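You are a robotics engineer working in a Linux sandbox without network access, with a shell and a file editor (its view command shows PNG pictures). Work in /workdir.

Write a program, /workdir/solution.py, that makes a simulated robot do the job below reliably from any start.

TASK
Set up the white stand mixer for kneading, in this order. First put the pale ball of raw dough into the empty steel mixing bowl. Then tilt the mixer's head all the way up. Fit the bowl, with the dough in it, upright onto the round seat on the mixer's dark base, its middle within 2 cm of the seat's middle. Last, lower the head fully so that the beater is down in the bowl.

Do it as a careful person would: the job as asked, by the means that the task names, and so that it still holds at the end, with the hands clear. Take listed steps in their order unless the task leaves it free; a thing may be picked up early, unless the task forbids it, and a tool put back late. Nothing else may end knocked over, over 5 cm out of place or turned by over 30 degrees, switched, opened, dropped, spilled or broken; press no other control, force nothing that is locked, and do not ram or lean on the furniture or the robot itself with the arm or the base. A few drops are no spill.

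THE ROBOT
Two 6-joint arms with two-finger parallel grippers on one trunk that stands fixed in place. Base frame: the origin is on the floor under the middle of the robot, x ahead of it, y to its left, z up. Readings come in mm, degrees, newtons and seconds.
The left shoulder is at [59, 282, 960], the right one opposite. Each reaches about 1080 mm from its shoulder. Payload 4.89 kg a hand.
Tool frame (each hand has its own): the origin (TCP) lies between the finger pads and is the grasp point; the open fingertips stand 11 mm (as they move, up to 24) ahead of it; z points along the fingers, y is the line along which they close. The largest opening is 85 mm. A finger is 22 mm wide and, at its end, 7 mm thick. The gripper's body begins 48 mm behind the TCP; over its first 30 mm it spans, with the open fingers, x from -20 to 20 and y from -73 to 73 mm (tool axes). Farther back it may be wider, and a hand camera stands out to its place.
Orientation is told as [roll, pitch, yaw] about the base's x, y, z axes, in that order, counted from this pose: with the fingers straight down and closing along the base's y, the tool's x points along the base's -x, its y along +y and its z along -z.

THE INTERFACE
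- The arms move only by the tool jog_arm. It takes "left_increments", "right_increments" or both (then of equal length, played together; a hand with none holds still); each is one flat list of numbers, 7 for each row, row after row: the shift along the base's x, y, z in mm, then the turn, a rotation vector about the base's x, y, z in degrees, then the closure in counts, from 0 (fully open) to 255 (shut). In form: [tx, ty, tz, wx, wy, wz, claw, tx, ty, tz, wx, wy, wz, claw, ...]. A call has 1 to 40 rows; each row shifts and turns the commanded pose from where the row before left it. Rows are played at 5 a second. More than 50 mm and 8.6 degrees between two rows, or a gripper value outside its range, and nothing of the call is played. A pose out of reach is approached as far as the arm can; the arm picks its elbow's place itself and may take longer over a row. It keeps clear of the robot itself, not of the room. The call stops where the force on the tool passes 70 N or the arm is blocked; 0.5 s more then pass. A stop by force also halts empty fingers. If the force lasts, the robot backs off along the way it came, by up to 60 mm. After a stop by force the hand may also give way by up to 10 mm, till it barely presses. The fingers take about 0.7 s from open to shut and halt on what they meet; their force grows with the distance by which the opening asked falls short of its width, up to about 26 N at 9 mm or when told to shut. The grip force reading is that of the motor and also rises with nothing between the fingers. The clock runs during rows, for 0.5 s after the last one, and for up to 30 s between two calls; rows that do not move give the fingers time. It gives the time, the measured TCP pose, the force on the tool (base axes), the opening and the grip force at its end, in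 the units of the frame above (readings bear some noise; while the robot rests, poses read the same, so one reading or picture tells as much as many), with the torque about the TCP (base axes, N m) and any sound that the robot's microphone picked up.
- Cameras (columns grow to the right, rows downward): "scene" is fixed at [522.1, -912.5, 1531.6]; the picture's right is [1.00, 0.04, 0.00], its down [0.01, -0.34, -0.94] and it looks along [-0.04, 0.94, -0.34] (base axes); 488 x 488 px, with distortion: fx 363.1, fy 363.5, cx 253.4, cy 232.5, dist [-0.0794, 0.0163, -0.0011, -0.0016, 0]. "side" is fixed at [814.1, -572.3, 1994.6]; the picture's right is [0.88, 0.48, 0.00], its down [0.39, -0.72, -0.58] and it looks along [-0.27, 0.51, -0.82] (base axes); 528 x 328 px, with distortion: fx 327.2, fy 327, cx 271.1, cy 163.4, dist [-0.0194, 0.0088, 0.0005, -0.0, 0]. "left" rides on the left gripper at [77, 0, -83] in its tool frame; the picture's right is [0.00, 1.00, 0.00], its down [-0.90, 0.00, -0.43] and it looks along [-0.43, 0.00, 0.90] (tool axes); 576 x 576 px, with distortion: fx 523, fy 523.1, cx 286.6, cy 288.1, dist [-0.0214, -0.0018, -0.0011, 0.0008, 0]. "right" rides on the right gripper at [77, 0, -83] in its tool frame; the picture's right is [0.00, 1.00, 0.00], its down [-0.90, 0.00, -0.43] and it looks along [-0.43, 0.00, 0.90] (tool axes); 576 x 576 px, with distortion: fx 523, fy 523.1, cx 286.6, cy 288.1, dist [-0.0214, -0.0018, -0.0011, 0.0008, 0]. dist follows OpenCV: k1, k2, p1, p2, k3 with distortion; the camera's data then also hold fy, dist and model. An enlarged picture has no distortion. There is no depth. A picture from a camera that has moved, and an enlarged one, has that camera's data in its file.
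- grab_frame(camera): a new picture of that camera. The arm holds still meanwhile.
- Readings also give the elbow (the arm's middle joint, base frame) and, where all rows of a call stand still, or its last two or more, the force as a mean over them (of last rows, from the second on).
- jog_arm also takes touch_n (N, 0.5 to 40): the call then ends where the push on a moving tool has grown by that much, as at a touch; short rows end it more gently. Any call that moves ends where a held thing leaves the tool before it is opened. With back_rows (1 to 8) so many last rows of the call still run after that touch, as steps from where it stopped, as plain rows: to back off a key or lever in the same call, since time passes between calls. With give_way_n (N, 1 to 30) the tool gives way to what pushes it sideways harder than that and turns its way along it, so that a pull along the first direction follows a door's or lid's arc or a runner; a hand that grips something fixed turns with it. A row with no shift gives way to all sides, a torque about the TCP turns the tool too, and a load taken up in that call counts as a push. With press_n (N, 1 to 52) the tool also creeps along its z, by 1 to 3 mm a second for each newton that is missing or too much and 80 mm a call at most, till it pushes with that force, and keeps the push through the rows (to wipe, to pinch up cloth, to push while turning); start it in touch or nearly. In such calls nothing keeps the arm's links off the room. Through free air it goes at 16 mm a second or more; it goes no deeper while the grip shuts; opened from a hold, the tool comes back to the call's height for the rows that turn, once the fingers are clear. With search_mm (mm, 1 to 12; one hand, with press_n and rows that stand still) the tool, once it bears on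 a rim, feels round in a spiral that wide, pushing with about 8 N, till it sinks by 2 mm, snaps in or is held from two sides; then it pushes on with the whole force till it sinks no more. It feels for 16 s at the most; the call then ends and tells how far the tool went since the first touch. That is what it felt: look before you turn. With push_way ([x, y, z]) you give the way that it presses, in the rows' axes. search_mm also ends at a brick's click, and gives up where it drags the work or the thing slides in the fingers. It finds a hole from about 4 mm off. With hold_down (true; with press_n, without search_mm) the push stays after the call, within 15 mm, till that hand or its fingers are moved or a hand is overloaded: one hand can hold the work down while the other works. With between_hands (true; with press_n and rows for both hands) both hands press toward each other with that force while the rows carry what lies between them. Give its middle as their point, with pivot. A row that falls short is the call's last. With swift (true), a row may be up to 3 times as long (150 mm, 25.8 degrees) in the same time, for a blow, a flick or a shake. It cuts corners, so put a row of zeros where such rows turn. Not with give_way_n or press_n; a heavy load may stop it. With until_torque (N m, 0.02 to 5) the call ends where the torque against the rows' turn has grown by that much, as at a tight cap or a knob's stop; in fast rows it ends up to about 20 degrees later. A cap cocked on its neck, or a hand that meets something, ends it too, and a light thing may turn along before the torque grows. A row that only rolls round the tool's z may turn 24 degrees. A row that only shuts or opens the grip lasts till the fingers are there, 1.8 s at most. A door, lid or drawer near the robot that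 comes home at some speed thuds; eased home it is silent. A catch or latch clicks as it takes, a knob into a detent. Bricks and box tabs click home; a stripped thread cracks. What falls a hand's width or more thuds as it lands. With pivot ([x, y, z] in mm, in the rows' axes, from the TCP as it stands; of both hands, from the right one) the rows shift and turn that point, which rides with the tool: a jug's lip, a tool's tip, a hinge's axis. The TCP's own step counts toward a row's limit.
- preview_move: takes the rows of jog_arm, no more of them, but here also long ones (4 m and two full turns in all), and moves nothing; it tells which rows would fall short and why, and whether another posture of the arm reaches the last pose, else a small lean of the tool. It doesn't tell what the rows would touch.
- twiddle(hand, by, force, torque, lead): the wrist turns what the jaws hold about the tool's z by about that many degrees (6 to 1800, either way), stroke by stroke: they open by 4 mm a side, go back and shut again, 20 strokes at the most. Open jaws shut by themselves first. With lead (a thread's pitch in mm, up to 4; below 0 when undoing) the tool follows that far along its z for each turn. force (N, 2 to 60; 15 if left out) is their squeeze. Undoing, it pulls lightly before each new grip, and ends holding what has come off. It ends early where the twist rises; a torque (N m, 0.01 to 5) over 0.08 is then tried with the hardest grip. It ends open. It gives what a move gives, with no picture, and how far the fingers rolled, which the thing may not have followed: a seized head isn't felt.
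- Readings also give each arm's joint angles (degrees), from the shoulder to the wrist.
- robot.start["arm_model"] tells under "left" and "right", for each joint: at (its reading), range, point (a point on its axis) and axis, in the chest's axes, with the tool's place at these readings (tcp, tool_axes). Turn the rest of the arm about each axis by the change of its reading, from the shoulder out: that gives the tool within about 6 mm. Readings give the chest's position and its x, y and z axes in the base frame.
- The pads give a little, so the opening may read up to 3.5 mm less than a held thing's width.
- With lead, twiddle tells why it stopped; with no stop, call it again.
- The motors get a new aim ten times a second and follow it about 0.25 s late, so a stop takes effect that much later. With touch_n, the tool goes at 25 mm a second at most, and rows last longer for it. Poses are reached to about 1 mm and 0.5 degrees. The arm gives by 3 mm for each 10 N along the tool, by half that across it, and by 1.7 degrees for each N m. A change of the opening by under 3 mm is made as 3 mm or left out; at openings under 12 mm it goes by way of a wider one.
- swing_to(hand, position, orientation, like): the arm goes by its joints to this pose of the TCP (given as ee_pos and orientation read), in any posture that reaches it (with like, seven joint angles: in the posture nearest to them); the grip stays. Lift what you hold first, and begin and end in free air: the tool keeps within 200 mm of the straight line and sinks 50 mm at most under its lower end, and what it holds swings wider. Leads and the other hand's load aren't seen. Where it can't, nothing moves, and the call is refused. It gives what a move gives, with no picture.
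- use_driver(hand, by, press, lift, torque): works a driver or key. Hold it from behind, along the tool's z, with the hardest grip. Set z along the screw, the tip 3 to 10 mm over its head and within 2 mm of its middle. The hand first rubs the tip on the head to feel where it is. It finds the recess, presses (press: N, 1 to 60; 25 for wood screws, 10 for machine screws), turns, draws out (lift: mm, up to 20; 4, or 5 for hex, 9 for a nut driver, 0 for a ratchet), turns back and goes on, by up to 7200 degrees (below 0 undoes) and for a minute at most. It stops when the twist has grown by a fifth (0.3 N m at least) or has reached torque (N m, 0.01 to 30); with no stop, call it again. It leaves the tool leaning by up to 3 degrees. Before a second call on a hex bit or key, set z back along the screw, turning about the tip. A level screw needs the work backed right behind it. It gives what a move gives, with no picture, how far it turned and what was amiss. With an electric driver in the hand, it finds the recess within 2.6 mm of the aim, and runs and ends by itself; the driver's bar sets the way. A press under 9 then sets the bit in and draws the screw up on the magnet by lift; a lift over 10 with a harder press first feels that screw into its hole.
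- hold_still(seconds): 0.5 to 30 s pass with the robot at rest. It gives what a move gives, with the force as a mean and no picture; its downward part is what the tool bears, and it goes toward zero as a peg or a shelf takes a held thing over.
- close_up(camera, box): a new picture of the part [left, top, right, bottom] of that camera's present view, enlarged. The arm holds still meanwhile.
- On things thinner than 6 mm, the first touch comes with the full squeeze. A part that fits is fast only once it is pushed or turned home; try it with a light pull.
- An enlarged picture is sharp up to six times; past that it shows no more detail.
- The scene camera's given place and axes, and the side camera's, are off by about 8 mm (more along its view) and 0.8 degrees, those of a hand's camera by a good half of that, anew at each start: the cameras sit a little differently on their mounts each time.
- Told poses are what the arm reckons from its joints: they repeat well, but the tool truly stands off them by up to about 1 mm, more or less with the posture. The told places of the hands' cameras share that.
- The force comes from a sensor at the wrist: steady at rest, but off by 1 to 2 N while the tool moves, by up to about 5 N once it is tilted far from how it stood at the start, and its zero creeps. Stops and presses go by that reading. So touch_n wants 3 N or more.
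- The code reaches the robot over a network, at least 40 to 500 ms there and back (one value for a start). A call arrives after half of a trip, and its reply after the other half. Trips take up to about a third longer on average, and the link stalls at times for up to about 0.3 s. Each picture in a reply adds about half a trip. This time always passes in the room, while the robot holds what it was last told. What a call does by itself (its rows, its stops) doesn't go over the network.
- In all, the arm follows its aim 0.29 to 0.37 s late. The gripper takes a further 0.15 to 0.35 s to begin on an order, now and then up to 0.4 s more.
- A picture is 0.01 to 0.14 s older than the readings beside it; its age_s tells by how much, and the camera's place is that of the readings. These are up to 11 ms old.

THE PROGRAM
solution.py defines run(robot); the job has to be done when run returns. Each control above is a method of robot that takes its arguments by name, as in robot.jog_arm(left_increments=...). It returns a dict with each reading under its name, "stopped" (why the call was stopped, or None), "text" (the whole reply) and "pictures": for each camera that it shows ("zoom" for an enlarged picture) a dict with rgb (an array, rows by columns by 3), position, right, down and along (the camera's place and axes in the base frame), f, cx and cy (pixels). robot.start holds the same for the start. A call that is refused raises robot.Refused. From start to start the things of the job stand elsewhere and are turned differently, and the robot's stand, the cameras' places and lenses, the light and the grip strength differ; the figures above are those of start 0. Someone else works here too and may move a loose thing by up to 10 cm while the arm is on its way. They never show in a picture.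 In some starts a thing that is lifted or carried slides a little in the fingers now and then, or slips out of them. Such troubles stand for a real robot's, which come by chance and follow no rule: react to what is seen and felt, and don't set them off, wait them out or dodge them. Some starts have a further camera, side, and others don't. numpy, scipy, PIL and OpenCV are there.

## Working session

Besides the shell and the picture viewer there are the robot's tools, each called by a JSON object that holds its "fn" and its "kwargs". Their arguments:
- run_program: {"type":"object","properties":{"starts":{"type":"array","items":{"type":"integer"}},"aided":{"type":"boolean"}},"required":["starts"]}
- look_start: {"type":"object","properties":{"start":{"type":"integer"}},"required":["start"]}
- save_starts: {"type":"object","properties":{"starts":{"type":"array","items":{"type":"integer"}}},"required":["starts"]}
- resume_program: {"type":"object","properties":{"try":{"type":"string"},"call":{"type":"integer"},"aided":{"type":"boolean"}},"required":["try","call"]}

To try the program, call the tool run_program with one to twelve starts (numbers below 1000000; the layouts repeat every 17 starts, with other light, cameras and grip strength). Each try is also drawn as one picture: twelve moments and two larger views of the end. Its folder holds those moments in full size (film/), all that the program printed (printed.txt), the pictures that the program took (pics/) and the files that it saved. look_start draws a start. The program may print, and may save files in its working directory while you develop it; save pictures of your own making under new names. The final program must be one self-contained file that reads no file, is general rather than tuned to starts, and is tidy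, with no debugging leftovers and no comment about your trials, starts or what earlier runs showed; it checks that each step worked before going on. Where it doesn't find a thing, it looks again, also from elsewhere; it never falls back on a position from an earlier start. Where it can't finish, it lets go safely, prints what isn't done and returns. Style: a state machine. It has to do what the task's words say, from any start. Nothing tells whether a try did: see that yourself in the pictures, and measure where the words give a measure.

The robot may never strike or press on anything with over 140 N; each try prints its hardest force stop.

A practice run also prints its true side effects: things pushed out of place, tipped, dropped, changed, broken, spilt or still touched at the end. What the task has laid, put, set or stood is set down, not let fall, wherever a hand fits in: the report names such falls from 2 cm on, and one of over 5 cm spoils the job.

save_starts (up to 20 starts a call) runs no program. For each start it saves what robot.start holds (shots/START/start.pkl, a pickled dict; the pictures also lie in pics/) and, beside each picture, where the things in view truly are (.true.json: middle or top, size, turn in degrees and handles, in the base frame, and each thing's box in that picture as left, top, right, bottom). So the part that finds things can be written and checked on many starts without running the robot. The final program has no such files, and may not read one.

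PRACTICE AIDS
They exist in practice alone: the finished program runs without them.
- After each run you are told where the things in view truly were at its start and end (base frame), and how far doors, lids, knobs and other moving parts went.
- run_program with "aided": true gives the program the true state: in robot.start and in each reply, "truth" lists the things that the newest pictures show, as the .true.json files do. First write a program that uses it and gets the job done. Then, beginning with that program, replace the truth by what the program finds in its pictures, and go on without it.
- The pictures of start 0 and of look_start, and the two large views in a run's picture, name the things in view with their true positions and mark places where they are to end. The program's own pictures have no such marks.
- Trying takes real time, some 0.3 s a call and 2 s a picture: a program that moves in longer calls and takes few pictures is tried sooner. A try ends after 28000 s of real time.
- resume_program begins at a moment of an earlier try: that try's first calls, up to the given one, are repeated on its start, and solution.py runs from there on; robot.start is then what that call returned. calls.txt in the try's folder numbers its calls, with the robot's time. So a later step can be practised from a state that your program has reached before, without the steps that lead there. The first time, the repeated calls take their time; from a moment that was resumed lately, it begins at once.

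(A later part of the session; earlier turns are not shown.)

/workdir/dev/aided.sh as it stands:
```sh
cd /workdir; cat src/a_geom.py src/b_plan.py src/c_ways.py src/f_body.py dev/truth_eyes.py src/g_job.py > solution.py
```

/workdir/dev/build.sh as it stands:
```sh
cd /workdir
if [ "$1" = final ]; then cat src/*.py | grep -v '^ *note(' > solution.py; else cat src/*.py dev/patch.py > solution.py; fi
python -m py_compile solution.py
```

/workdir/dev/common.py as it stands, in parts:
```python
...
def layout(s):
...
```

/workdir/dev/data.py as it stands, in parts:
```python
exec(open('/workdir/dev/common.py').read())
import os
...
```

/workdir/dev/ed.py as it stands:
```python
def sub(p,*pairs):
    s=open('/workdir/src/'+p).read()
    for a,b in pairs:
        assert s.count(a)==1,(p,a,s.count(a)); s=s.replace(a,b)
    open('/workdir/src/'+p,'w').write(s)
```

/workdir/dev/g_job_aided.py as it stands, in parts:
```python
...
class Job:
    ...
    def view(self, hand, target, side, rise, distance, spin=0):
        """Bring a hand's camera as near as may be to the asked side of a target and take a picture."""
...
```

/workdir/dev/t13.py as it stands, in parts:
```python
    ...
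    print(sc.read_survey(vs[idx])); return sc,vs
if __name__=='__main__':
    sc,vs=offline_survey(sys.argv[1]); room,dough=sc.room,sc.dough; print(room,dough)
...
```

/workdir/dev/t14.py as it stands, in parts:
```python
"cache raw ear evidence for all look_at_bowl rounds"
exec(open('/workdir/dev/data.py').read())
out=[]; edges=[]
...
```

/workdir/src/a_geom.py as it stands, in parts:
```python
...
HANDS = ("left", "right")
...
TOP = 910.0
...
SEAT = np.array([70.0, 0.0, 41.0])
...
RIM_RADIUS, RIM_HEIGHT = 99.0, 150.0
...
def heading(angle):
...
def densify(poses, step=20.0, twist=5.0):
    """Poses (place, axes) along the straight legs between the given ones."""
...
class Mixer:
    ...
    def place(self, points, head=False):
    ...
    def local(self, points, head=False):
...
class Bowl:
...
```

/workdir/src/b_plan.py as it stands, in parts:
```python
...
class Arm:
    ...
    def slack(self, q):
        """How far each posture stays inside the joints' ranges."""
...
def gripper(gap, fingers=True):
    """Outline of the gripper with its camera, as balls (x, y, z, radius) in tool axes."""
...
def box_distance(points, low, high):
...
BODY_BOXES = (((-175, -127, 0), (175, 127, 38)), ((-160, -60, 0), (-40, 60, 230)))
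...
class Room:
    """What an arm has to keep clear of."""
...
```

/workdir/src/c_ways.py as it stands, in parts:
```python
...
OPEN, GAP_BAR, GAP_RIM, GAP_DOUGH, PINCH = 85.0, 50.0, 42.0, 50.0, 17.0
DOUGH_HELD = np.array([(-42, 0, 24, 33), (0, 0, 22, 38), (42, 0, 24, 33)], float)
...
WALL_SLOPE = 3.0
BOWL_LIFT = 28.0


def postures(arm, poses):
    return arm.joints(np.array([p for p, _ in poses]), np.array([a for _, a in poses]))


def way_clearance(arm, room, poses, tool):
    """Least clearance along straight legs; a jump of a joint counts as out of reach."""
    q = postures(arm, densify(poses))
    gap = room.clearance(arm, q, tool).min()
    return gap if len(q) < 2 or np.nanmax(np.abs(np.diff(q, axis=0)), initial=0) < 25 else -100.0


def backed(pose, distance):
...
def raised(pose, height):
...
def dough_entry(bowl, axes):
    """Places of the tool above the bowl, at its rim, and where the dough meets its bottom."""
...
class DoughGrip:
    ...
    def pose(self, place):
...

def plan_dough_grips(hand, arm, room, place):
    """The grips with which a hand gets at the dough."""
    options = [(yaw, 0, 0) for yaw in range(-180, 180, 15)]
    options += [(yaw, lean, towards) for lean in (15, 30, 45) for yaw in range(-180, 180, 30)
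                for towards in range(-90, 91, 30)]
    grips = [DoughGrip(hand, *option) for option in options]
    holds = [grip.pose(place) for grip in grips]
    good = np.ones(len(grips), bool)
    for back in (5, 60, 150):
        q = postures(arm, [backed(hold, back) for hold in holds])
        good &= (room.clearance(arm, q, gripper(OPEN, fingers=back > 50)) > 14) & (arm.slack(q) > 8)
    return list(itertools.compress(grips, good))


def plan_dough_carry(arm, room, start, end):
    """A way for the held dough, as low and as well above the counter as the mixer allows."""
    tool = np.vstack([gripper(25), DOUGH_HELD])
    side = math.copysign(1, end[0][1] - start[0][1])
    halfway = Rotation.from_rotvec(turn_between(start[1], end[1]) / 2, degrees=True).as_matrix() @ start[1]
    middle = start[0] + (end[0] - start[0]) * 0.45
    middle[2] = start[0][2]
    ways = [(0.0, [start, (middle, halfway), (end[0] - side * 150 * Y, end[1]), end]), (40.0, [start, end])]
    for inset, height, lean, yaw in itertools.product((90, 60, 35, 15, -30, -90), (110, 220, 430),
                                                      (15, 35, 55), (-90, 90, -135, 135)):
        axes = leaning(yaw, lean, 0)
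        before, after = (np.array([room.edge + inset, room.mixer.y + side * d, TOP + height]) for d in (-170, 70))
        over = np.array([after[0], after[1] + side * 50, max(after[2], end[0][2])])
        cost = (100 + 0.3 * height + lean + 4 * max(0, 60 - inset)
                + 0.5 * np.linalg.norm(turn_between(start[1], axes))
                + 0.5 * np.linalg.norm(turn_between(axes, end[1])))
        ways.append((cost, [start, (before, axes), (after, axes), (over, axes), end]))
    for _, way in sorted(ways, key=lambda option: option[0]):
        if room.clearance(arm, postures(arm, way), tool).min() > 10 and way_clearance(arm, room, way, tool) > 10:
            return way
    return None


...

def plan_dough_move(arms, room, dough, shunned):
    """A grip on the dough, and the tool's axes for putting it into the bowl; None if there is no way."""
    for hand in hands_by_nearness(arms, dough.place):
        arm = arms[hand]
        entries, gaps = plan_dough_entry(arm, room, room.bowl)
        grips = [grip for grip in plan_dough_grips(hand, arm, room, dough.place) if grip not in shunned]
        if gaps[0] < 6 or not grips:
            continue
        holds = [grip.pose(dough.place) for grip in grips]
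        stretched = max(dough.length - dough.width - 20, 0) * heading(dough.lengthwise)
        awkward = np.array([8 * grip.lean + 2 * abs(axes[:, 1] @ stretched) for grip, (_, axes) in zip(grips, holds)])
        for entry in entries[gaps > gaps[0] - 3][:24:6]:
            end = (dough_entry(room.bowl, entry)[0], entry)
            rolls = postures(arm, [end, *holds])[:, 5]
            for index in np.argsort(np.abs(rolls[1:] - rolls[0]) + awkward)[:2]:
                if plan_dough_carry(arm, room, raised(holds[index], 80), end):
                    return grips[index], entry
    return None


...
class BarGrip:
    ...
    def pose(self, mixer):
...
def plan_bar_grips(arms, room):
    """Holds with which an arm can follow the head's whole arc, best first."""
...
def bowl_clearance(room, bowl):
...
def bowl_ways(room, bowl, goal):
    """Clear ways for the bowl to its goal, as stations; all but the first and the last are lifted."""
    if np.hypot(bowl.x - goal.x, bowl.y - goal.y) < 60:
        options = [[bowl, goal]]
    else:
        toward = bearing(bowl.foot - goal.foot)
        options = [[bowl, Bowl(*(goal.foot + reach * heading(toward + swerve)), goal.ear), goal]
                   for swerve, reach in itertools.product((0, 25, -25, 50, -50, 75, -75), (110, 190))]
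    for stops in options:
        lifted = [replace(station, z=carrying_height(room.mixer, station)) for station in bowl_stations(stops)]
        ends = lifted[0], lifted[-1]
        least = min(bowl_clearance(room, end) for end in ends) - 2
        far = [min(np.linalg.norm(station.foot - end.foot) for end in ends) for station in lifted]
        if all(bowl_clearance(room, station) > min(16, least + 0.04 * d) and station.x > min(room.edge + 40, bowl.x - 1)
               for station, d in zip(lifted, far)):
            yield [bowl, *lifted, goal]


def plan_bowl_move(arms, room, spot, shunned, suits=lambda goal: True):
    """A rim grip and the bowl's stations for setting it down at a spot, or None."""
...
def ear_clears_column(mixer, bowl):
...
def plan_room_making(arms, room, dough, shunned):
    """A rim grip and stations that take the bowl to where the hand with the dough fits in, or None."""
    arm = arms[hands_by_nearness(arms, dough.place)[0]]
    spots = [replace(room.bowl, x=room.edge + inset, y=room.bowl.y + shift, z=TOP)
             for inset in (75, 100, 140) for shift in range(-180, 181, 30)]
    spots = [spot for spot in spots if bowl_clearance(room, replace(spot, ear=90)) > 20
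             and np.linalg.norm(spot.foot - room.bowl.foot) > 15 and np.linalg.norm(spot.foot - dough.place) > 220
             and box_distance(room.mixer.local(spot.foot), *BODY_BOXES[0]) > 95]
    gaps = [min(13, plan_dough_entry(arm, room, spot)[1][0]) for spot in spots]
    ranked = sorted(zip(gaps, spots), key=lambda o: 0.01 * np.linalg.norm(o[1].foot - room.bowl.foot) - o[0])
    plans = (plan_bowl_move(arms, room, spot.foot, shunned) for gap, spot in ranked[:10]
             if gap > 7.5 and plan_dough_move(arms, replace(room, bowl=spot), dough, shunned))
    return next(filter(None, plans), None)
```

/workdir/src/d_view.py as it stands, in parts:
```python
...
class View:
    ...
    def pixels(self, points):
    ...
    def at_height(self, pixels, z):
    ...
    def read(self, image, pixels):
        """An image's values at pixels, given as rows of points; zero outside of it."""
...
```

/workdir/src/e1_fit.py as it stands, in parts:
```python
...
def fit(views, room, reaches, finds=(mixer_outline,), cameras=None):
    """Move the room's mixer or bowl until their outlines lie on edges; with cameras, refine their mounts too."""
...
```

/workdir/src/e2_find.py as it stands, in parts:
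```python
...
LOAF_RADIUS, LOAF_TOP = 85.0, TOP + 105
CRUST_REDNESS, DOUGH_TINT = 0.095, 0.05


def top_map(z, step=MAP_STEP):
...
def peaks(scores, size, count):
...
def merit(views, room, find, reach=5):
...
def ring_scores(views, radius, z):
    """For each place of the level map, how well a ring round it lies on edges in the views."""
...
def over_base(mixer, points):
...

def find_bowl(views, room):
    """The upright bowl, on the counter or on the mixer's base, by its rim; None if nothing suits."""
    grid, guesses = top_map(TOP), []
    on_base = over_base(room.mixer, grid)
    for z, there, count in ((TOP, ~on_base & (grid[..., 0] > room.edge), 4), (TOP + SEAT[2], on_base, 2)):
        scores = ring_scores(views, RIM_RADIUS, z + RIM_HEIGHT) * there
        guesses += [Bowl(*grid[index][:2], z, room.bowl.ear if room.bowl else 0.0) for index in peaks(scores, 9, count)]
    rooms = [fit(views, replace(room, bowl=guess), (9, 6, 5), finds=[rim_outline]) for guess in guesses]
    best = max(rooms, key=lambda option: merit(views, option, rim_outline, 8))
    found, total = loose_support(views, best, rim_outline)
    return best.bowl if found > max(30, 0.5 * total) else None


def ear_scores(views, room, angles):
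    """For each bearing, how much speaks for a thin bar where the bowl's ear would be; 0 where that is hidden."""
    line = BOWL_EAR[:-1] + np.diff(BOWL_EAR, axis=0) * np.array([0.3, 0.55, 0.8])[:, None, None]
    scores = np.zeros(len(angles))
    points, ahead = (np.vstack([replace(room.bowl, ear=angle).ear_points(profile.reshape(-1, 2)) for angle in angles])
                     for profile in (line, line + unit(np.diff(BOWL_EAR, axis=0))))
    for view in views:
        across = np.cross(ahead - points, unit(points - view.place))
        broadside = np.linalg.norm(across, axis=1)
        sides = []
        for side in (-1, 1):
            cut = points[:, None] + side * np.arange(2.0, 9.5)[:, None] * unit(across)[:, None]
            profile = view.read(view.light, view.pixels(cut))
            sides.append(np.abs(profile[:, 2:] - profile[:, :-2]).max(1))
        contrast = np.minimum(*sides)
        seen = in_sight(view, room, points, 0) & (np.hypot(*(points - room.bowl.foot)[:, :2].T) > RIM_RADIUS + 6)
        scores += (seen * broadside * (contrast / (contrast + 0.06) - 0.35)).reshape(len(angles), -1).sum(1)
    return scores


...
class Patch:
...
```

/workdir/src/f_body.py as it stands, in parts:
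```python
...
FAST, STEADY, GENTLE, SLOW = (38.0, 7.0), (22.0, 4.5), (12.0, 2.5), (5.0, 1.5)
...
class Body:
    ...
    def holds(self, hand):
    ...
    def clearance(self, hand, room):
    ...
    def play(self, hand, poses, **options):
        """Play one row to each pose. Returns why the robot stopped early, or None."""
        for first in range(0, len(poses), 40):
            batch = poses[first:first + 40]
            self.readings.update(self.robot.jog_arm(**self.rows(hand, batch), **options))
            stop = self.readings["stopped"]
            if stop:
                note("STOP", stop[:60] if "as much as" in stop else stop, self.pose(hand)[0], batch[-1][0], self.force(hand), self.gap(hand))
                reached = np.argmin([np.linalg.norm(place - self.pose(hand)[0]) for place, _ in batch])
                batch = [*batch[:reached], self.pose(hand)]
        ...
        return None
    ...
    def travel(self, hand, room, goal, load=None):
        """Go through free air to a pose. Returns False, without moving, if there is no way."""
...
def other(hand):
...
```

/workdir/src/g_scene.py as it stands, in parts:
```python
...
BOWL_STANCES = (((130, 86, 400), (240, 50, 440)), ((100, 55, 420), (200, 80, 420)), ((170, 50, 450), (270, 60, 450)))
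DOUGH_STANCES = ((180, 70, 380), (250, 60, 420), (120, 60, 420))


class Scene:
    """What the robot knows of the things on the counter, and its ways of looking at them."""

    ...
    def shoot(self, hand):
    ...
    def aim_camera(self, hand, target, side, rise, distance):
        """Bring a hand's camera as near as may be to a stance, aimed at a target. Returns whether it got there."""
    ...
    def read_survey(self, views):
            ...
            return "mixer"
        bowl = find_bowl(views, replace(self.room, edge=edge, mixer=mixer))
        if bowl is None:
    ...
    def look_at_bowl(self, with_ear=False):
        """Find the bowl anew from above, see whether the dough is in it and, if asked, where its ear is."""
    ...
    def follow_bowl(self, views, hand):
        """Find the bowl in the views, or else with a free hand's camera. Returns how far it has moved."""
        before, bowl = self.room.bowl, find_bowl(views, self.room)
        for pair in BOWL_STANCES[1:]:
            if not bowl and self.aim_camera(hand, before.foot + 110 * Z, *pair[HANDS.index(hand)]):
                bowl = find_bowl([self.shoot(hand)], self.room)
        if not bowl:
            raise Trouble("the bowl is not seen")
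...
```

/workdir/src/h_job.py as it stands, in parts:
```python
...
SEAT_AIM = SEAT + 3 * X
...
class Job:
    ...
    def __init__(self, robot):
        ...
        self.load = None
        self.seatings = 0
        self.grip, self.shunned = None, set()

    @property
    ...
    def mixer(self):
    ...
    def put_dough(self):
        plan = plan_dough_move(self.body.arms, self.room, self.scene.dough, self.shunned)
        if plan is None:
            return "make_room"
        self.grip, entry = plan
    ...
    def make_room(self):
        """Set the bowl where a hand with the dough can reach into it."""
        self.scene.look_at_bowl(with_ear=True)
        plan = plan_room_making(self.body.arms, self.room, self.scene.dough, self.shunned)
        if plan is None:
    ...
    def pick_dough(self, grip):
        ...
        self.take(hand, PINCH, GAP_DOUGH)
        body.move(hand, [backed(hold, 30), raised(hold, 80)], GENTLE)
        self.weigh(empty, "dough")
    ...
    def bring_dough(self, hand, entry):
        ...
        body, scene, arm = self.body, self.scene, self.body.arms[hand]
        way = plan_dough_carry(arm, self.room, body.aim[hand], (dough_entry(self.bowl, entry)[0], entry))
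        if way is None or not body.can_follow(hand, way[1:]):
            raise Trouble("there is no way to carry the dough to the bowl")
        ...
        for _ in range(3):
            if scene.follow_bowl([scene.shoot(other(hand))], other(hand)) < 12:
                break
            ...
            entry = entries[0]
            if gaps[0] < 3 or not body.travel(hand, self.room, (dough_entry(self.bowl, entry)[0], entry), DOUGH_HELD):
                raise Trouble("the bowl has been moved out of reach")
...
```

```bash
cd /workdir; export OMP_NUM_THREADS=1; cat > /tmp/e.py <<'E'
import sys; sys.path.insert(0,'/workdir/dev')
from ed import sub
sub('e2_find.py',
('''    """For each bearing, how much speaks for a thin bar where the bowl's ear would be; 0 where that is hidden."""
''','''    """For each bearing, how much speaks for a thin bar where the bowl's ear would be; 0 where that is hidden.

    Beyond the counter's edge a bar counts little: the drawers have such handles too.
    """
'''),
('''        scores += (seen * broadside * (contrast / (contrast + 0.06) - 0.35)).reshape(len(angles), -1).sum(1)
''','''        weight = seen * broadside * np.where(view.at_height(view.pixels(points), TOP)[:, 0] < room.edge + 8, 0.3, 1)
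        scores += (weight * (contrast / (contrast + 0.06) - 0.35)).reshape(len(angles), -1).sum(1)
'''),
('''def find_bowl(views, room):
    """The upright bowl, on the counter or on the mixer's base, by its rim; None if nothing suits."""
    grid, guesses = top_map(TOP), []
    on_base = over_base(room.mixer, grid)
    for z, there, count in ((TOP, ~on_base & (grid[..., 0] > room.edge), 4), (TOP + SEAT[2], on_base, 2)):
        scores = ring_scores(views, RIM_RADIUS, z + RIM_HEIGHT) * there
        guesses += [Bowl(*grid[index][:2], z, room.bowl.ear if room.bowl else 0.0) for index in peaks(scores, 9, count)]
    rooms = [fit(views, replace(room, bowl=guess), (9, 6, 5), finds=[rim_outline]) for guess in guesses]
    best = max(rooms, key=lambda option: merit(views, option, rim_outline, 8))
''','''def find_bowl(views, room, near=True):
    """The upright bowl by its rim, near where it was or anywhere on the counter or the mixer's base; or None."""
    grid, guesses = top_map(TOP), []
    sought = np.linalg.norm((grid - room.bowl.foot)[..., :2], axis=-1) < NEAR if near else grid[..., 0] > room.edge
    on_base = over_base(room.mixer, grid)
    for z, there, count in ((TOP, sought & ~on_base, 4), (TOP + SEAT[2], sought & on_base, 2)):
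        scores = ring_scores(views, RIM_RADIUS, z + RIM_HEIGHT) * there
        guesses += [Bowl(*grid[index][:2], z, room.bowl.ear if room.bowl else 0.0)
                    for index in peaks(scores, 9, count) if there[index]]
    if not guesses:
        return None
    rooms = [fit(views, replace(room, bowl=guess), (9, 6, 5), finds=[rim_outline]) for guess in guesses]
    best = max(rooms, key=lambda option: merit(views, option, rim_outline, 8))
'''),
('''CRUST_REDNESS, DOUGH_TINT = 0.095, 0.05
''','''CRUST_REDNESS, DOUGH_TINT = 0.095, 0.05
NEAR = 150.0
'''))
sub('g_scene.py',
('bowl = find_bowl(views, replace(self.room, edge=edge, mixer=mixer))','bowl = find_bowl(views, replace(self.room, edge=edge, mixer=mixer), near=False)'),
('''        """Find the bowl in the views, or else with a free hand's camera. Returns how far it has moved."""
        before, bowl = self.room.bowl, find_bowl(views, self.room)
        for pair in BOWL_STANCES[1:]:
            if not bowl and self.aim_camera(hand, before.foot + 110 * Z, *pair[HANDS.index(hand)]):
                bowl = find_bowl([self.shoot(hand)], self.room)
''','''        """Find the bowl in the views and, if they leave a doubt, with a free hand. Returns how far it has moved."""
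        before, bowl = self.room.bowl, find_bowl(views, self.room)
        for pair in BOWL_STANCES[1:]:
            if bowl and (len(views) > 1 or np.linalg.norm(bowl.foot - before.foot) < UNMOVED):
                break
            if self.aim_camera(hand, before.foot + 110 * Z, *pair[HANDS.index(hand)]):
                views = [*views, self.shoot(hand)]
                bowl = find_bowl(views, self.room)
'''),
('''DOUGH_STANCES = ((180, 70, 380), (250, 60, 420), (120, 60, 420))
''','''DOUGH_STANCES = ((180, 70, 380), (250, 60, 420), (120, 60, 420))

# A thing that is seen this near to its place still stands there.
UNMOVED = 12.0
'''))
sub('c_ways.py',
('''BOWL_LIFT = 28.0
''','''BOWL_LIFT = 28.0

# The least clearance of a way that is planned, of one that has to do, and of one that has been begun.
ROOMY, TIGHT, BEGUN = 5.5, 1.5, -2.0
'''),
('def plan_dough_grips(hand, arm, room, place):','def plan_dough_grips(hand, arm, room, place, margin):'),
('for lean in (15, 30, 45) for yaw in range(-180, 180, 30)','for lean in (15, 30, 45, 60) for yaw in range(-180, 180, 30)'),
('''gripper(OPEN, fingers=back > 50)) > 14) & (arm.slack(q) > 8)''','''gripper(OPEN, fingers=back > 50)) > margin + 8) & (arm.slack(q) > 8)'''),
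('def plan_dough_carry(arm, room, start, end):','def plan_dough_carry(arm, room, start, end, margin):'),
('''    tool = np.vstack([gripper(25), DOUGH_HELD])
''','''    tool = np.vstack([gripper(25), DOUGH_HELD]) + [0, 0, 0, 5]
'''),
('''        if room.clearance(arm, postures(arm, way), tool).min() > 10 and way_clearance(arm, room, way, tool) > 10:
''','''        if (room.clearance(arm, postures(arm, way), tool).min() > margin
                and way_clearance(arm, room, way, tool) > margin):
'''),
('def plan_dough_move(arms, room, dough, shunned):','def plan_dough_move(arms, room, dough, shunned, margin):'),
('plan_dough_grips(hand, arm, room, dough.place) if','plan_dough_grips(hand, arm, room, dough.place, margin) if'),
('if gaps[0] < 6 or not grips','if gaps[0] < margin or not grips'),
('raised(holds[index], 80), end):','raised(holds[index], 80), end, margin):'),
('for inset in (75, 100, 140) for shift','for inset in (65, 80, 105, 140) for shift'),
('''if gap > 7.5 and plan_dough_move(arms, replace(room, bowl=spot), dough, shunned))''','''if gap > ROOMY and plan_dough_move(arms, replace(room, bowl=spot), dough, shunned, ROOMY))'''),
)
sub('h_job.py',
('''        self.seatings = 0
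''','''        self.seatings = 0
        self.margins = [ROOMY]
'''),
('''        plan = plan_dough_move(self.body.arms, self.room, self.scene.dough, self.shunned)
        if plan is None:
''','''        plan = first(plan_dough_move(self.body.arms, self.room, self.scene.dough, self.shunned, margin)
                     for margin in self.margins)
        if plan is None:
'''),
('''        self.scene.look_at_bowl(with_ear=True)
        plan = plan_room_making''','''        self.margins = [ROOMY, TIGHT]
        self.scene.look_at_bowl(with_ear=True)
        plan = plan_room_making'''),
('''        way = plan_dough_carry(arm, self.room, body.aim[hand], (dough_entry(self.bowl, entry)[0], entry))
''','''        end = dough_entry(self.bowl, entry)[0], entry
        way = first(plan_dough_carry(arm, self.room, body.aim[hand], end, margin) for margin in (ROOMY, TIGHT, BEGUN))
'''),
('other(hand)) < 12:','other(hand)) < UNMOVED:'),
('if gaps[0] < 3 or not body.travel(hand, self.room, (dough_entry(self.bowl, entry)[0], entry), DOUGH_HELD):',
 'end = dough_entry(self.bowl, entry)[0], entry\n            if gaps[0] < TIGHT or not body.travel(hand, self.room, end, DOUGH_HELD):'),
)
sub('c_ways.py',('''    plans = (plan_bowl_move(arms, room, spot.foot, shunned) for gap, spot in ranked[:10]
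             if gap > ROOMY and plan_dough_move(arms, replace(room, bowl=spot), dough, shunned, ROOMY))
    return next(filter(None, plans), None)''','''    return first(plan_bowl_move(arms, room, spot.foot, shunned) for gap, spot in ranked[:10]
                 if gap > ROOMY and plan_dough_move(arms, replace(room, bowl=spot), dough, shunned, ROOMY))'''),
('''def postures(arm, poses):''','''def first(plans):
    return next(filter(None, plans), None)


def postures(arm, poses):'''))
sub('f_body.py',('''        for first in range(0, len(poses), 40):
            batch = poses[first:first + 40]''','''        for begin in range(0, len(poses), 40):
            batch = poses[begin:begin + 40]'''))
E
python /tmp/e.py; grep -n 'first' src/*.py | grep -v '"""' | cut -c1-150
cat > dev/mc.py <<'E'
"Monte Carlo of the planners: mc.py SEED N MODE LAYOUTS ; mode n=noise only, m=moved things"
exec(open('/workdir/dev/data.py').read())
import time
seed,N,mode=int(sys.argv[1]),int(sys.argv[2]),sys.argv[3]
LAY={s:layout(s) for s in range(17)}
def noisy(room,rng):
    m,b=room.mixer,room.bowl
    return replace(room,mixer=replace(m,x=m.x+rng.normal()*1.5,y=m.y+rng.normal()*1.5,facing=m.facing+rng.normal()*.2),bowl=replace(b,x=b.x+rng.normal()*1.5,y=b.y+rng.normal()*1.5))
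def nudge(rng):
    return rng.uniform(40,100)*heading(rng.uniform(0,360))
def free_bowl(room,b,d,edge):
    return b.x>edge+50 and bowl_clearance(replace(room,posts=(room.posts[0][:2]+(100,1155),)),b)>3 and box_distance(room.mixer.local(b.foot),*BODY_BOXES[0])>75 and np.linalg.norm(b.foot-d)>170
def move_bowl(room,d,edge,rng):
    for _ in range(100):
        n=nudge(rng); b=replace(room.bowl,x=room.bowl.x+n[0],y=room.bowl.y+n[1],ear=room.bowl.ear+rng.uniform(-20,20))
        if free_bowl(room,b,d,edge): return replace(room,bowl=b)
    return room
def setup(s,k):
    rng=np.random.default_rng([seed,s,k]); st,m,b,d,edge=LAY[s]
    room=Room(edge+rng.uniform(-5,10),m,b,((d[0]+138,d[1]+838,140,1155),(d[0]+95,d[1]-260,85,1015)))
    what=rng.choice(['bowl','dough','late']) if mode=='m' else ''
    if what=='bowl': room=move_bowl(room,d,edge,rng)
    if what=='dough':
        for _ in range(100):
            e=d+nudge(rng)
            if e[0]>edge+55 and box_distance(m.local(e)*[1,1,0],*BODY_BOXES[0])>60 and np.linalg.norm((e-[d[0]+95,d[1]-260,0])[:2])>190: d=e; break
    return rng,room,d,edge,what
def trial(s,k):
    rng,room,d,edge,what=setup(s,k); m=room.mixer
    patch=lambda:Patch(d+[*rng.normal(size=2)*3,0],110,125,0,0,0,True,1)
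    out=[]; margins=[ROOMY]
    for tries in range(4):
        r=noisy(room,rng); dough=patch(); p=None
        for mg in margins:
            p=p or plan_dough_move(ARMS,r,dough,set(),mg)
            if p: break
        if p: break
        margins=[ROOMY,TIGHT]; q=plan_room_making(ARMS,noisy(room,rng),dough,set())
        out.append('room' if q else 'noroom')
        if q: g=q[1][-1]; room=replace(room,bowl=replace(g,x=g.x+rng.normal()*3,y=g.y+rng.normal()*3))
    else: return 'FAIL dough',what,out,np.array(astuple(room.bowl)),d
    g,entry=p; out.append(g.hand[0]+'%d'%g.lean+'t'*(mg!=ROOMY))
    if not first(plan_dough_carry(ARMS[g.hand],r,raised(g.pose(patch().place+3*Z),80),(dough_entry(r.bowl,entry)[0],entry),x) for x in (ROOMY,TIGHT,BEGUN)): out.append('NOCARRY')
    n=len(plan_bar_grips(ARMS,noisy(room,rng)))
    if not n: return 'FAIL bar',what,out,np.array(astuple(room.bowl))
    room=replace(room,mixer=replace(m,tilt=50))
    if what=='late': room=move_bowl(room,d,edge,rng)
    r=noisy(room,rng); p=plan_bowl_move(ARMS,r,r.mixer.place(SEAT_AIM),set(),lambda goal:ear_clears_column(m,goal))
    if not p: return 'FAIL bowl',what,out,np.array(astuple(room.bowl))
    n2=len(plan_bar_grips(ARMS,replace(r,bowl=p[1][-1])))
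    if not n2: return 'FAIL bar2',what,out
    return ','.join(out)+'/%d'%min(n,n2)
if __name__=='__main__':
  for s in map(int,sys.argv[4:] or range(17)):
    t=time.time(); res=[trial(s,k) for k in range(N)]
    import collections
    ok=[r.split('/') for r in res if isinstance(r,str)]
    print(s,dict(collections.Counter(r[0] for r in ok)),'minbar',min([int(r[1]) for r in ok],default=0),'%.0fs'%(time.time()-t),flush=True)
    for k,r in enumerate(res):
        if not isinstance(r,str): print('    ',k,*r,flush=True)
E
(timeout 570 python dev/mc.py 1 6 n 0 1 2 3 4 5 6 7 8 > /tmp/m1.txt 2>&1 &) ; timeout 570 python dev/mc.py 1 6 n 9 10 11 12 13 14 15 16 > /tmp/m2.txt 2>&1; sleep 5; cat /tmp/m1.txt /tmp/m2.txt
```

```text
src/b_plan.py:68:        first, second, third = (d * across for d in self.offsets)
src/b_plan.py:70:        points = [self.base + first, bend + first, bend + second, end + second,
src/c_ways.py:15:def first(plans):
src/c_ways.py:362:    return first(plan_bowl_move(arms, room, spot.foot, shunned) for gap, spot in ranked[:10]
src/e1_fit.py:20:def disc(centre, radius, first=X, second=Y, count=20):
src/e1_fit.py:22:    return centre + radius * (np.cos(angles) * first + np.sin(angles) * second)
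src/e1_fit.py:54:def first_hit(view, room, pixels):
src/e1_fit.py:72:    return (view.read(view.free, pixels[None])[0] > 0.99) & (first_hit(view, room, pixels)[1] > depths - slack)
src/e1_fit.py:97:    inside, outside = (first_hit(view, room, pixels + shift * normals)[0] for shift in (-2.5, 2.5))
src/e1_fit.py:151:    first = 6 + 6 * HANDS.index(view.hand)
src/e1_fit.py:152:    rows[:, first:first + 6] = -np.hstack([in_camera, np.radians(np.cross(seen, in_camera))])
src/e2_find.py:223:        (solid,), (depth,) = first_hit(view, room, middle[None])
src/h_job.py:95:        plan = first(plan_dough_move(self.body.arms, self.room, self.scene.dough, self.shunned, margin)
src/h_job.py:175:        way = first(plan_dough_carry(arm, self.room, body.aim[hand], end, margin) for margin in (ROOMY, TIGHT, BEGUN))
0 {'r0': 6} minbar 350 18s
1 {'r0': 6} minbar 134 16s
2 {'r0': 6} minbar 76 14s
3 {'r0': 6} minbar 76 12s
4 {'room,r0': 4, 'l45': 1, 'l45,NOCARRY': 1} minbar 326 51s
5 {'r0': 6} minbar 40 16s
6 {'r0': 6} minbar 170 15s
7 {'r0': 6} minbar 302 16s
8 {'r0': 6} minbar 20 15s
9 {'r0': 6} minbar 198 15s
10 {'r0': 6} minbar 66 16s
11 {'r0': 6} minbar 362 15s
12 {'r0': 6} minbar 12 13s
13 {'r0': 6} minbar 140 14s
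14 {'room,r0': 6} minbar 358 73s
15 {'r0': 6} minbar 98 14s
16 {'room,r0': 6} minbar 300 74s
```

```bash
cd /workdir; export OMP_NUM_THREADS=1; sed -i 's/\bfirst(/first_found(/' src/c_ways.py src/h_job.py dev/mc.py; cat > /tmp/d.py <<'E'
import sys; sys.argv=['x','1','6','n']
src=open('/workdir/dev/mc.py').read().replace("if __name__=='__main__':","if 0:"); exec(src)
_p=plan_dough_carry
def plan_dough_carry(arm,room,start,end,margin):
    w=_p(arm,room,start,end,margin)
    if w:
        q=postures(arm,densify(w)); tool=np.vstack([gripper(25), DOUGH_HELD])
        print('  way',len(w),margin,'gap %.1f slack %.1f jump %.1f'%(room.clearance(arm,q,tool).min(),arm.slack(q).min(),np.abs(np.diff(q,axis=0)).max()),[p for p,_ in w],q[0])
    elif arm is ARMS['left']: print('  none',margin,postures(arm,[start]),room.clearance(arm,postures(arm,[start,end]),np.vstack([gripper(25), DOUGH_HELD])))
    return w
for k in range(6): print(trial(4,k))
E
python /tmp/d.py | grep -v 'none 5.5' | cut -c1-330
```

```text
  way 5 5.5 gap 15.3 slack 9.4 jump 4.8 [array([ 679.6, -350.3, 1012. ]), array([ 585.9, -259. , 1340. ]), array([ 585.9,  -19. , 1340. ]), array([ 585.9,   31. , 1340. ]), array([ 590.9,  223.1, 1140. ])] [  -6.    18.2   88.   106.2   90.  -156. ]
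  way 5 5.5 gap 18.1 slack 0.6 jump 7.0 [array([ 679. , -347.9, 1012. ]), array([ 615.9, -264.3, 1340. ]), array([ 615.9,  -24.3, 1340. ]), array([ 615.9,   25.7, 1340. ]), array([ 594. ,  220.2, 1140. ])] [  -5.8   18.2   88.1  106.2   90.  -155.8]
  way 5 5.5 gap 18.1 slack 0.6 jump 7.0 [array([ 676.3, -349.8, 1015. ]), array([ 615.9, -264.3, 1340. ]), array([ 615.9,  -24.3, 1340. ]), array([ 615.9,   25.7, 1340. ]), array([ 594. ,  220.2, 1140. ])] [  -6.    17.7   88.3  106.    90.  -156. ]
room,r0/334
  way 5 5.5 gap 7.7 slack 0.8 jump 5.9 [array([ 676.1, -347.4, 1012. ]), array([ 502.5, -262.7, 1020. ]), array([ 502.5,  -22.7, 1020. ]), array([ 502.5,   27.3, 1140. ]), array([ 669.9,  193.1, 1140. ])] [  51.2   70.8   14.8  117.6  123.4 -108.7]
  none 1.5 [[  51.    72.7   10.6  115.4  123.3 -108.9]] [-103.4   44. ]
  way 5 -2.0 gap 10.3 slack 1.6 jump 8.1 [array([ 680.6, -342.9, 1015. ]), array([ 547.5, -262.7, 1340. ]), array([ 547.5,  -22.7, 1340. ]), array([ 547.5,   27.3, 1340. ]), array([ 669.9,  193.1, 1140. ])] [  50.8   70.2   15.6  118.1  123.2 -109.1]
l45/334
  way 5 5.5 gap 12.3 slack 8.3 jump 4.3 [array([ 680.3, -348.9, 1012. ]), array([ 614. , -261.1, 1340. ]), array([ 614. ,  -21.1, 1340. ]), array([ 614. ,   28.9, 1340. ]), array([ 589. ,  226.5, 1140. ])] [ -5.9  18.3  87.9 106.2  90.  -80.9]
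  way 5 5.5 gap 12.3 slack 9.5 jump 3.9 [array([ 682.4, -348. , 1012. ]), array([ 614. , -259.4, 1340. ]), array([ 614. ,  -19.4, 1340. ]), array([ 614. ,   30.6, 1340. ]), array([ 584.4,  227.2, 1140. ])] [ -5.8  18.6  87.5 106.1  90.  -80.8]
  way 5 5.5 gap 12.3 slack 9.5 jump 3.9 [array([ 674., -351., 1015.]), array([ 614. , -259.4, 1340. ]), array([ 614. ,  -19.4, 1340. ]), array([ 614. ,   30.6, 1340. ]), array([ 584.4,  227.2, 1140. ])] [ -6.1  17.3  88.7 106.1  90.  -81.1]
room,r0/326
  way 5 5.5 gap 7.2 slack 1.6 jump 5.9 [array([ 675.1, -347. , 1012. ]), array([ 504.4, -261.6, 1020. ]), array([ 504.4,  -21.6, 1020. ]), array([ 504.4,   28.4, 1140. ]), array([ 668.8,  195.5, 1140. ])] [ 51.2  70.4  15.6 118.  123.5  71.4]
  none 1.5 [[ 51.3   nan   nan   nan 123.5  71.4]] [-190.    43.9]
  none -2.0 [[ 51.1  73.1   9.5 114.8 123.4  71.2]] [-104.5   43.9]
l45,NOCARRY/334
  way 5 5.5 gap 12.3 slack 6.6 jump 4.5 [array([ 682.7, -351.5, 1012. ]), array([ 623.1, -262.5, 1340. ]), array([ 623.1,  -22.5, 1340. ]), array([ 623.1,   27.5, 1340. ]), array([ 598.1,  223.3, 1140. ])] [ -6.1  18.6  87.5 106.1  90.  -81.1]
  way 5 5.5 gap 12.3 slack 6.6 jump 4.7 [array([ 677.3, -352.5, 1012. ]), array([ 623.1, -263.1, 1340. ]), array([ 623.1,  -23.1, 1340. ]), array([ 623.1,   26.9, 1340. ]), array([ 601.3,  221.2, 1140. ])] [ -6.2  17.9  88.5 106.3  90.  -81.2]
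  way 5 5.5 gap 12.3 slack 6.6 jump 4.7 [array([ 677. , -346.6, 1015. ]), array([ 623.1, -263.1, 1340. ]), array([ 623.1,  -23.1, 1340. ]), array([ 623.1,   26.9, 1340. ]), array([ 601.3,  221.2, 1140. ])] [ -5.7  17.8  88.1 105.9  90.  -80.7]
room,r0/334
  way 5 5.5 gap 18.1 slack 1.8 jump 6.7 [array([ 681.7, -352.7, 1012. ]), array([ 611.8, -262.2, 1340. ]), array([ 611.8,  -22.2, 1340. ]), array([ 611.8,   27.8, 1340. ]), array([ 586.8,  224.1, 1140. ])] [  -6.2   18.5   87.7  106.1   90.  -156.2]
  way 5 5.5 gap 18.1 slack 2.2 jump 6.5 [array([ 681.8, -346.4, 1012. ]), array([ 611.8, -263. , 1340. ]), array([ 611.8,  -23. , 1340. ]), array([ 611.8,   27. , 1340. ]), array([ 586.7,  224.7, 1140. ])] [  -5.6   18.6   87.5  106.1   90.  -155.6]
  way 5 5.5 gap 18.1 slack 2.2 jump 6.5 [array([ 678.2, -354. , 1015. ]), array([ 611.8, -263. , 1340. ]), array([ 611.8,  -23. , 1340. ]), array([ 611.8,   27. , 1340. ]), array([ 586.7,  224.7, 1140. ])] [  -6.4   17.9   88.   105.9   90.  -156.4]
room,r0/336
```

```bash
cd /workdir; export OMP_NUM_THREADS=1; cat > /tmp/e.py <<'E'
import sys; sys.path.insert(0,'/workdir/dev')
from ed import sub
sub('c_ways.py',
('''    """Least clearance along straight legs; a jump of a joint counts as out of reach."""
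    q = postures(arm, densify(poses))
    gap = room.clearance(arm, q, tool).min()
''','''    """Least clearance along straight legs, a joint's spare degree counted as 2 mm and its jump as out of reach."""
    q = postures(arm, densify(poses))
    gap = min(room.clearance(arm, q, tool).min(), 2 * arm.slack(q).min())
'''),
('''    for back in (5, 60, 150):
        q = postures(arm, [backed(hold, back) for hold in holds])
''','''    for back, lift in ((5, 0), (60, 0), (150, 0), (0, DOUGH_LIFT)):
        q = postures(arm, [raised(backed(hold, back), lift) for hold in holds])
'''),
('BOWL_LIFT = 28.0','DOUGH_LIFT, BOWL_LIFT = 80.0, 28.0'),
('raised(holds[index], 80)','raised(holds[index], DOUGH_LIFT)'))
sub('h_job.py',('raised(hold, 80)], GENTLE','raised(hold, DOUGH_LIFT)], GENTLE'),
('''        way = first_found(plan_dough_carry(arm, self.room, body.aim[hand], end, margin) for margin in (ROOMY, TIGHT, BEGUN))
''','''        way = first_found(plan_dough_carry(arm, self.room, body.aim[hand], end, margin)
                          for margin in (ROOMY, TIGHT, BEGUN))
'''),
('''                     for margin in self.margins)''','''                           for margin in self.margins)'''))
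sub('c_ways.py',('''                 if gap > ROOMY and''','''                       if gap > ROOMY and'''))
E
python /tmp/e.py; (python dev/mc.py 2 16 m 0 1 2 3 4 5 6 7 8 > /tmp/m1.txt 2>&1 &) ; python dev/mc.py 2 16 m 9 10 11 12 13 14 15 16 > /tmp/m2.txt 2>&1; while pgrep -f mc.py >/dev/null -c && [ $(pgrep -fc 'python dev/mc.py') -gt 1 ]; do sleep 3; done; cat /tmp/m1.txt /tmp/m2.txt
```

```text
Still running in the background as job /tmp/bash_jobs.1000/21cb9b069961 (pid 6196).
```

```bash
cat /tmp/m1.txt /tmp/m2.txt
```

```text
0 {'room,r0': 1, 'r0': 15} minbar 340 59s
1 {'r0': 16} minbar 130 41s
2 {'r0': 16} minbar 60 39s
3 {'l45': 2, 'r0': 14} minbar 60 35s
4 {'room,r0': 16} minbar 326 161s
5 {'r0': 16} minbar 40 41s
6 {'r0': 15, 'l30': 1} minbar 168 39s
7 {'r0': 13, 'room,r0': 3} minbar 300 65s
8 {'r0': 16} minbar 24 36s
9 {'r0': 13, 'room,r0': 3} minbar 196 83s
10 {'r0': 16} minbar 64 41s
11 {'r0': 14, 'room,r0': 2} minbar 346 61s
12 {'r0': 16} minbar 12 35s
13 {'r0': 15, 'room,r0': 1} minbar 140 51s
14 {'room,r0': 14, 'r0': 1} minbar 358 163s
     2 FAIL bowl late ['room', 'r0'] [610.4 224.3 910.    3.3]
15 {'r0': 12, 'room,r0': 4} minbar 98 91s
16 {'l45': 2, 'room,r0': 12, 'r0': 2} minbar 300 148s
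```

```bash
cd /workdir; export OMP_NUM_THREADS=1; cat > /tmp/d.py <<'E'
import sys; sys.argv=['x','2','6','m']
src=open('/workdir/dev/mc.py').read().replace("if __name__=='__main__':","if 0:"); exec(src)
rng,room,d,edge,what=setup(14,2); m=room.mixer
import collections
for x,y in((610,224),(600,224),(590,224),(633,223),(650,200),(640,260),(600,280)):
  for ear in (3,-25,40):
    r=replace(room,mixer=replace(m,tilt=50),bowl=Bowl(x,y,TOP,ear)); C=collections.Counter()
    _w=bowl_ways; _c=way_clearance
    def bowl_ways(*a):
        w=list(_w(*a)); C['goals']+=1; C['ways']+=len(w); return iter(w)
    def way_clearance(*a):
        g=_c(*a); C['tried']+=1; C['best']=max(C['best'] or -999,round(g)); return g
    p=plan_bowl_move(ARMS,r,m.place(SEAT_AIM),set(),lambda goal:ear_clears_column(m,goal)); bowl_ways,way_clearance=_w,_c
    print(x,y,ear,p and (astuple(p[0]),p[1][-1].ear),dict(C),'%.0f'%bowl_clearance(r,r.bowl),room.edge)
E
python /tmp/d.py
```

```text
610 224 3 None {'goals': 14, 'ways': 0} 60 525.6302089870653
610 224 -25 None {'goals': 14, 'ways': 0} 60 525.6302089870653
610 224 40 None {'goals': 13, 'ways': 0} 60 525.6302089870653
600 224 3 (('left', 1, 165, 30), -57) {'goals': 1, 'ways': 2, 'tried': 1, 'best': 16} 60 525.6302089870653
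600 224 -25 (('left', 1, 105, -15), -55) {'goals': 1, 'ways': 2, 'tried': 1, 'best': 9} 60 525.6302089870653
600 224 40 (('left', 1, 60, 30), 70) {'goals': 2, 'ways': 4, 'tried': 3, 'best': 12} 60 525.6302089870653
590 224 3 (('left', 1, 165, 30), -57) {'goals': 1, 'ways': 2, 'tried': 1, 'best': 16} 60 525.6302089870653
590 224 -25 (('left', 1, 105, -15), -55) {'goals': 1, 'ways': 2, 'tried': 1, 'best': 9} 60 525.6302089870653
590 224 40 (('left', 1, 60, 30), 70) {'goals': 2, 'ways': 4, 'tried': 3, 'best': 12} 60 525.6302089870653
633 223 3 (('left', 1, 165, 30), -57) {'goals': 1, 'ways': 1, 'tried': 1, 'best': 16} 60 525.6302089870653
633 223 -25 (('left', 1, 105, -15), -55) {'goals': 1, 'ways': 1, 'tried': 1, 'best': 9} 60 525.6302089870653
633 223 40 (('left', 1, 135, 30), 70) {'goals': 3, 'ways': 3, 'tried': 3, 'best': 12} 60 525.6302089870653
650 200 3 (('left', 1, 165, 30), -57) {'goals': 1, 'ways': 1, 'tried': 1, 'best': 16} 55 525.6302089870653
650 200 -25 (('left', 1, 105, -15), -55) {'goals': 1, 'ways': 1, 'tried': 1, 'best': 9} 55 525.6302089870653
650 200 40 (('left', 1, 60, 30), 70) {'goals': 1, 'ways': 1, 'tried': 1, 'best': 12} 55 525.6302089870653
640 260 3 (('left', 1, 165, 30), -57) {'goals': 1, 'ways': 1, 'tried': 1, 'best': 16} 50 525.6302089870653
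640 260 -25 (('left', 1, 105, -15), -55) {'goals': 1, 'ways': 1, 'tried': 1, 'best': 9} 50 525.6302089870653
640 260 40 (('left', 1, 135, 30), 70) {'goals': 4, 'ways': 4, 'tried': 4, 'best': 12} 23 525.6302089870653
600 280 3 (('left', 1, 165, 30), -57) {'goals': 1, 'ways': 2, 'tried': 1, 'best': 16} 60 525.6302089870653
600 280 -25 (('left', 1, 105, -15), -55) {'goals': 1, 'ways': 2, 'tried': 1, 'best': 9} 60 525.6302089870653
600 280 40 (('left', 1, 135, 30), 70) {'goals': 5, 'ways': 10, 'tried': 9, 'best': 12} 31 525.6302089870653
```

```bash
cd /workdir; export OMP_NUM_THREADS=1; cat > /tmp/e.py <<'E'
import sys; sys.path.insert(0,'/workdir/dev')
from ed import sub
sub('c_ways.py',
('itertools.product((0, 25, -25, 50, -50, 75, -75), (110, 190))]','itertools.product(sorted(range(-80, 81, 10), key=abs), (110, 190))]'))
E
python /tmp/e.py; python /tmp/d.py | cut -c1-60 | awk '{printf "%s | ", $4=="None"?$0:"ok"}'; echo; (timeout 540 python dev/mc.py 3 24 m 0 4 9 12 8 > /tmp/m1.txt 2>&1 &) ; timeout 540 python dev/mc.py 3 24 m 14 16 > /tmp/m2.txt 2>&1;  cat /tmp/m1.txt /tmp/m2.txt
```

```text
ok | ok | ok | ok | ok | ok | ok | ok | ok | ok | ok | ok | ok | ok | ok | ok | ok | ok | ok | ok | ok | 
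0 {'room,r0': 4, 'r0': 20} minbar 343 122s
4 {'room,r0': 23, 'r0': 1} minbar 334 271s
9 {'r0': 22, 'room,r0': 2} minbar 194 98s
14 {'r0': 4, 'room,r0': 20} minbar 358 256s
16 {'l45': 1, 'room,r0': 21, 'r0': 2} minbar 300 265s
```

```bash
cd /workdir; sh dev/build.sh
```

```text
(no output)
```

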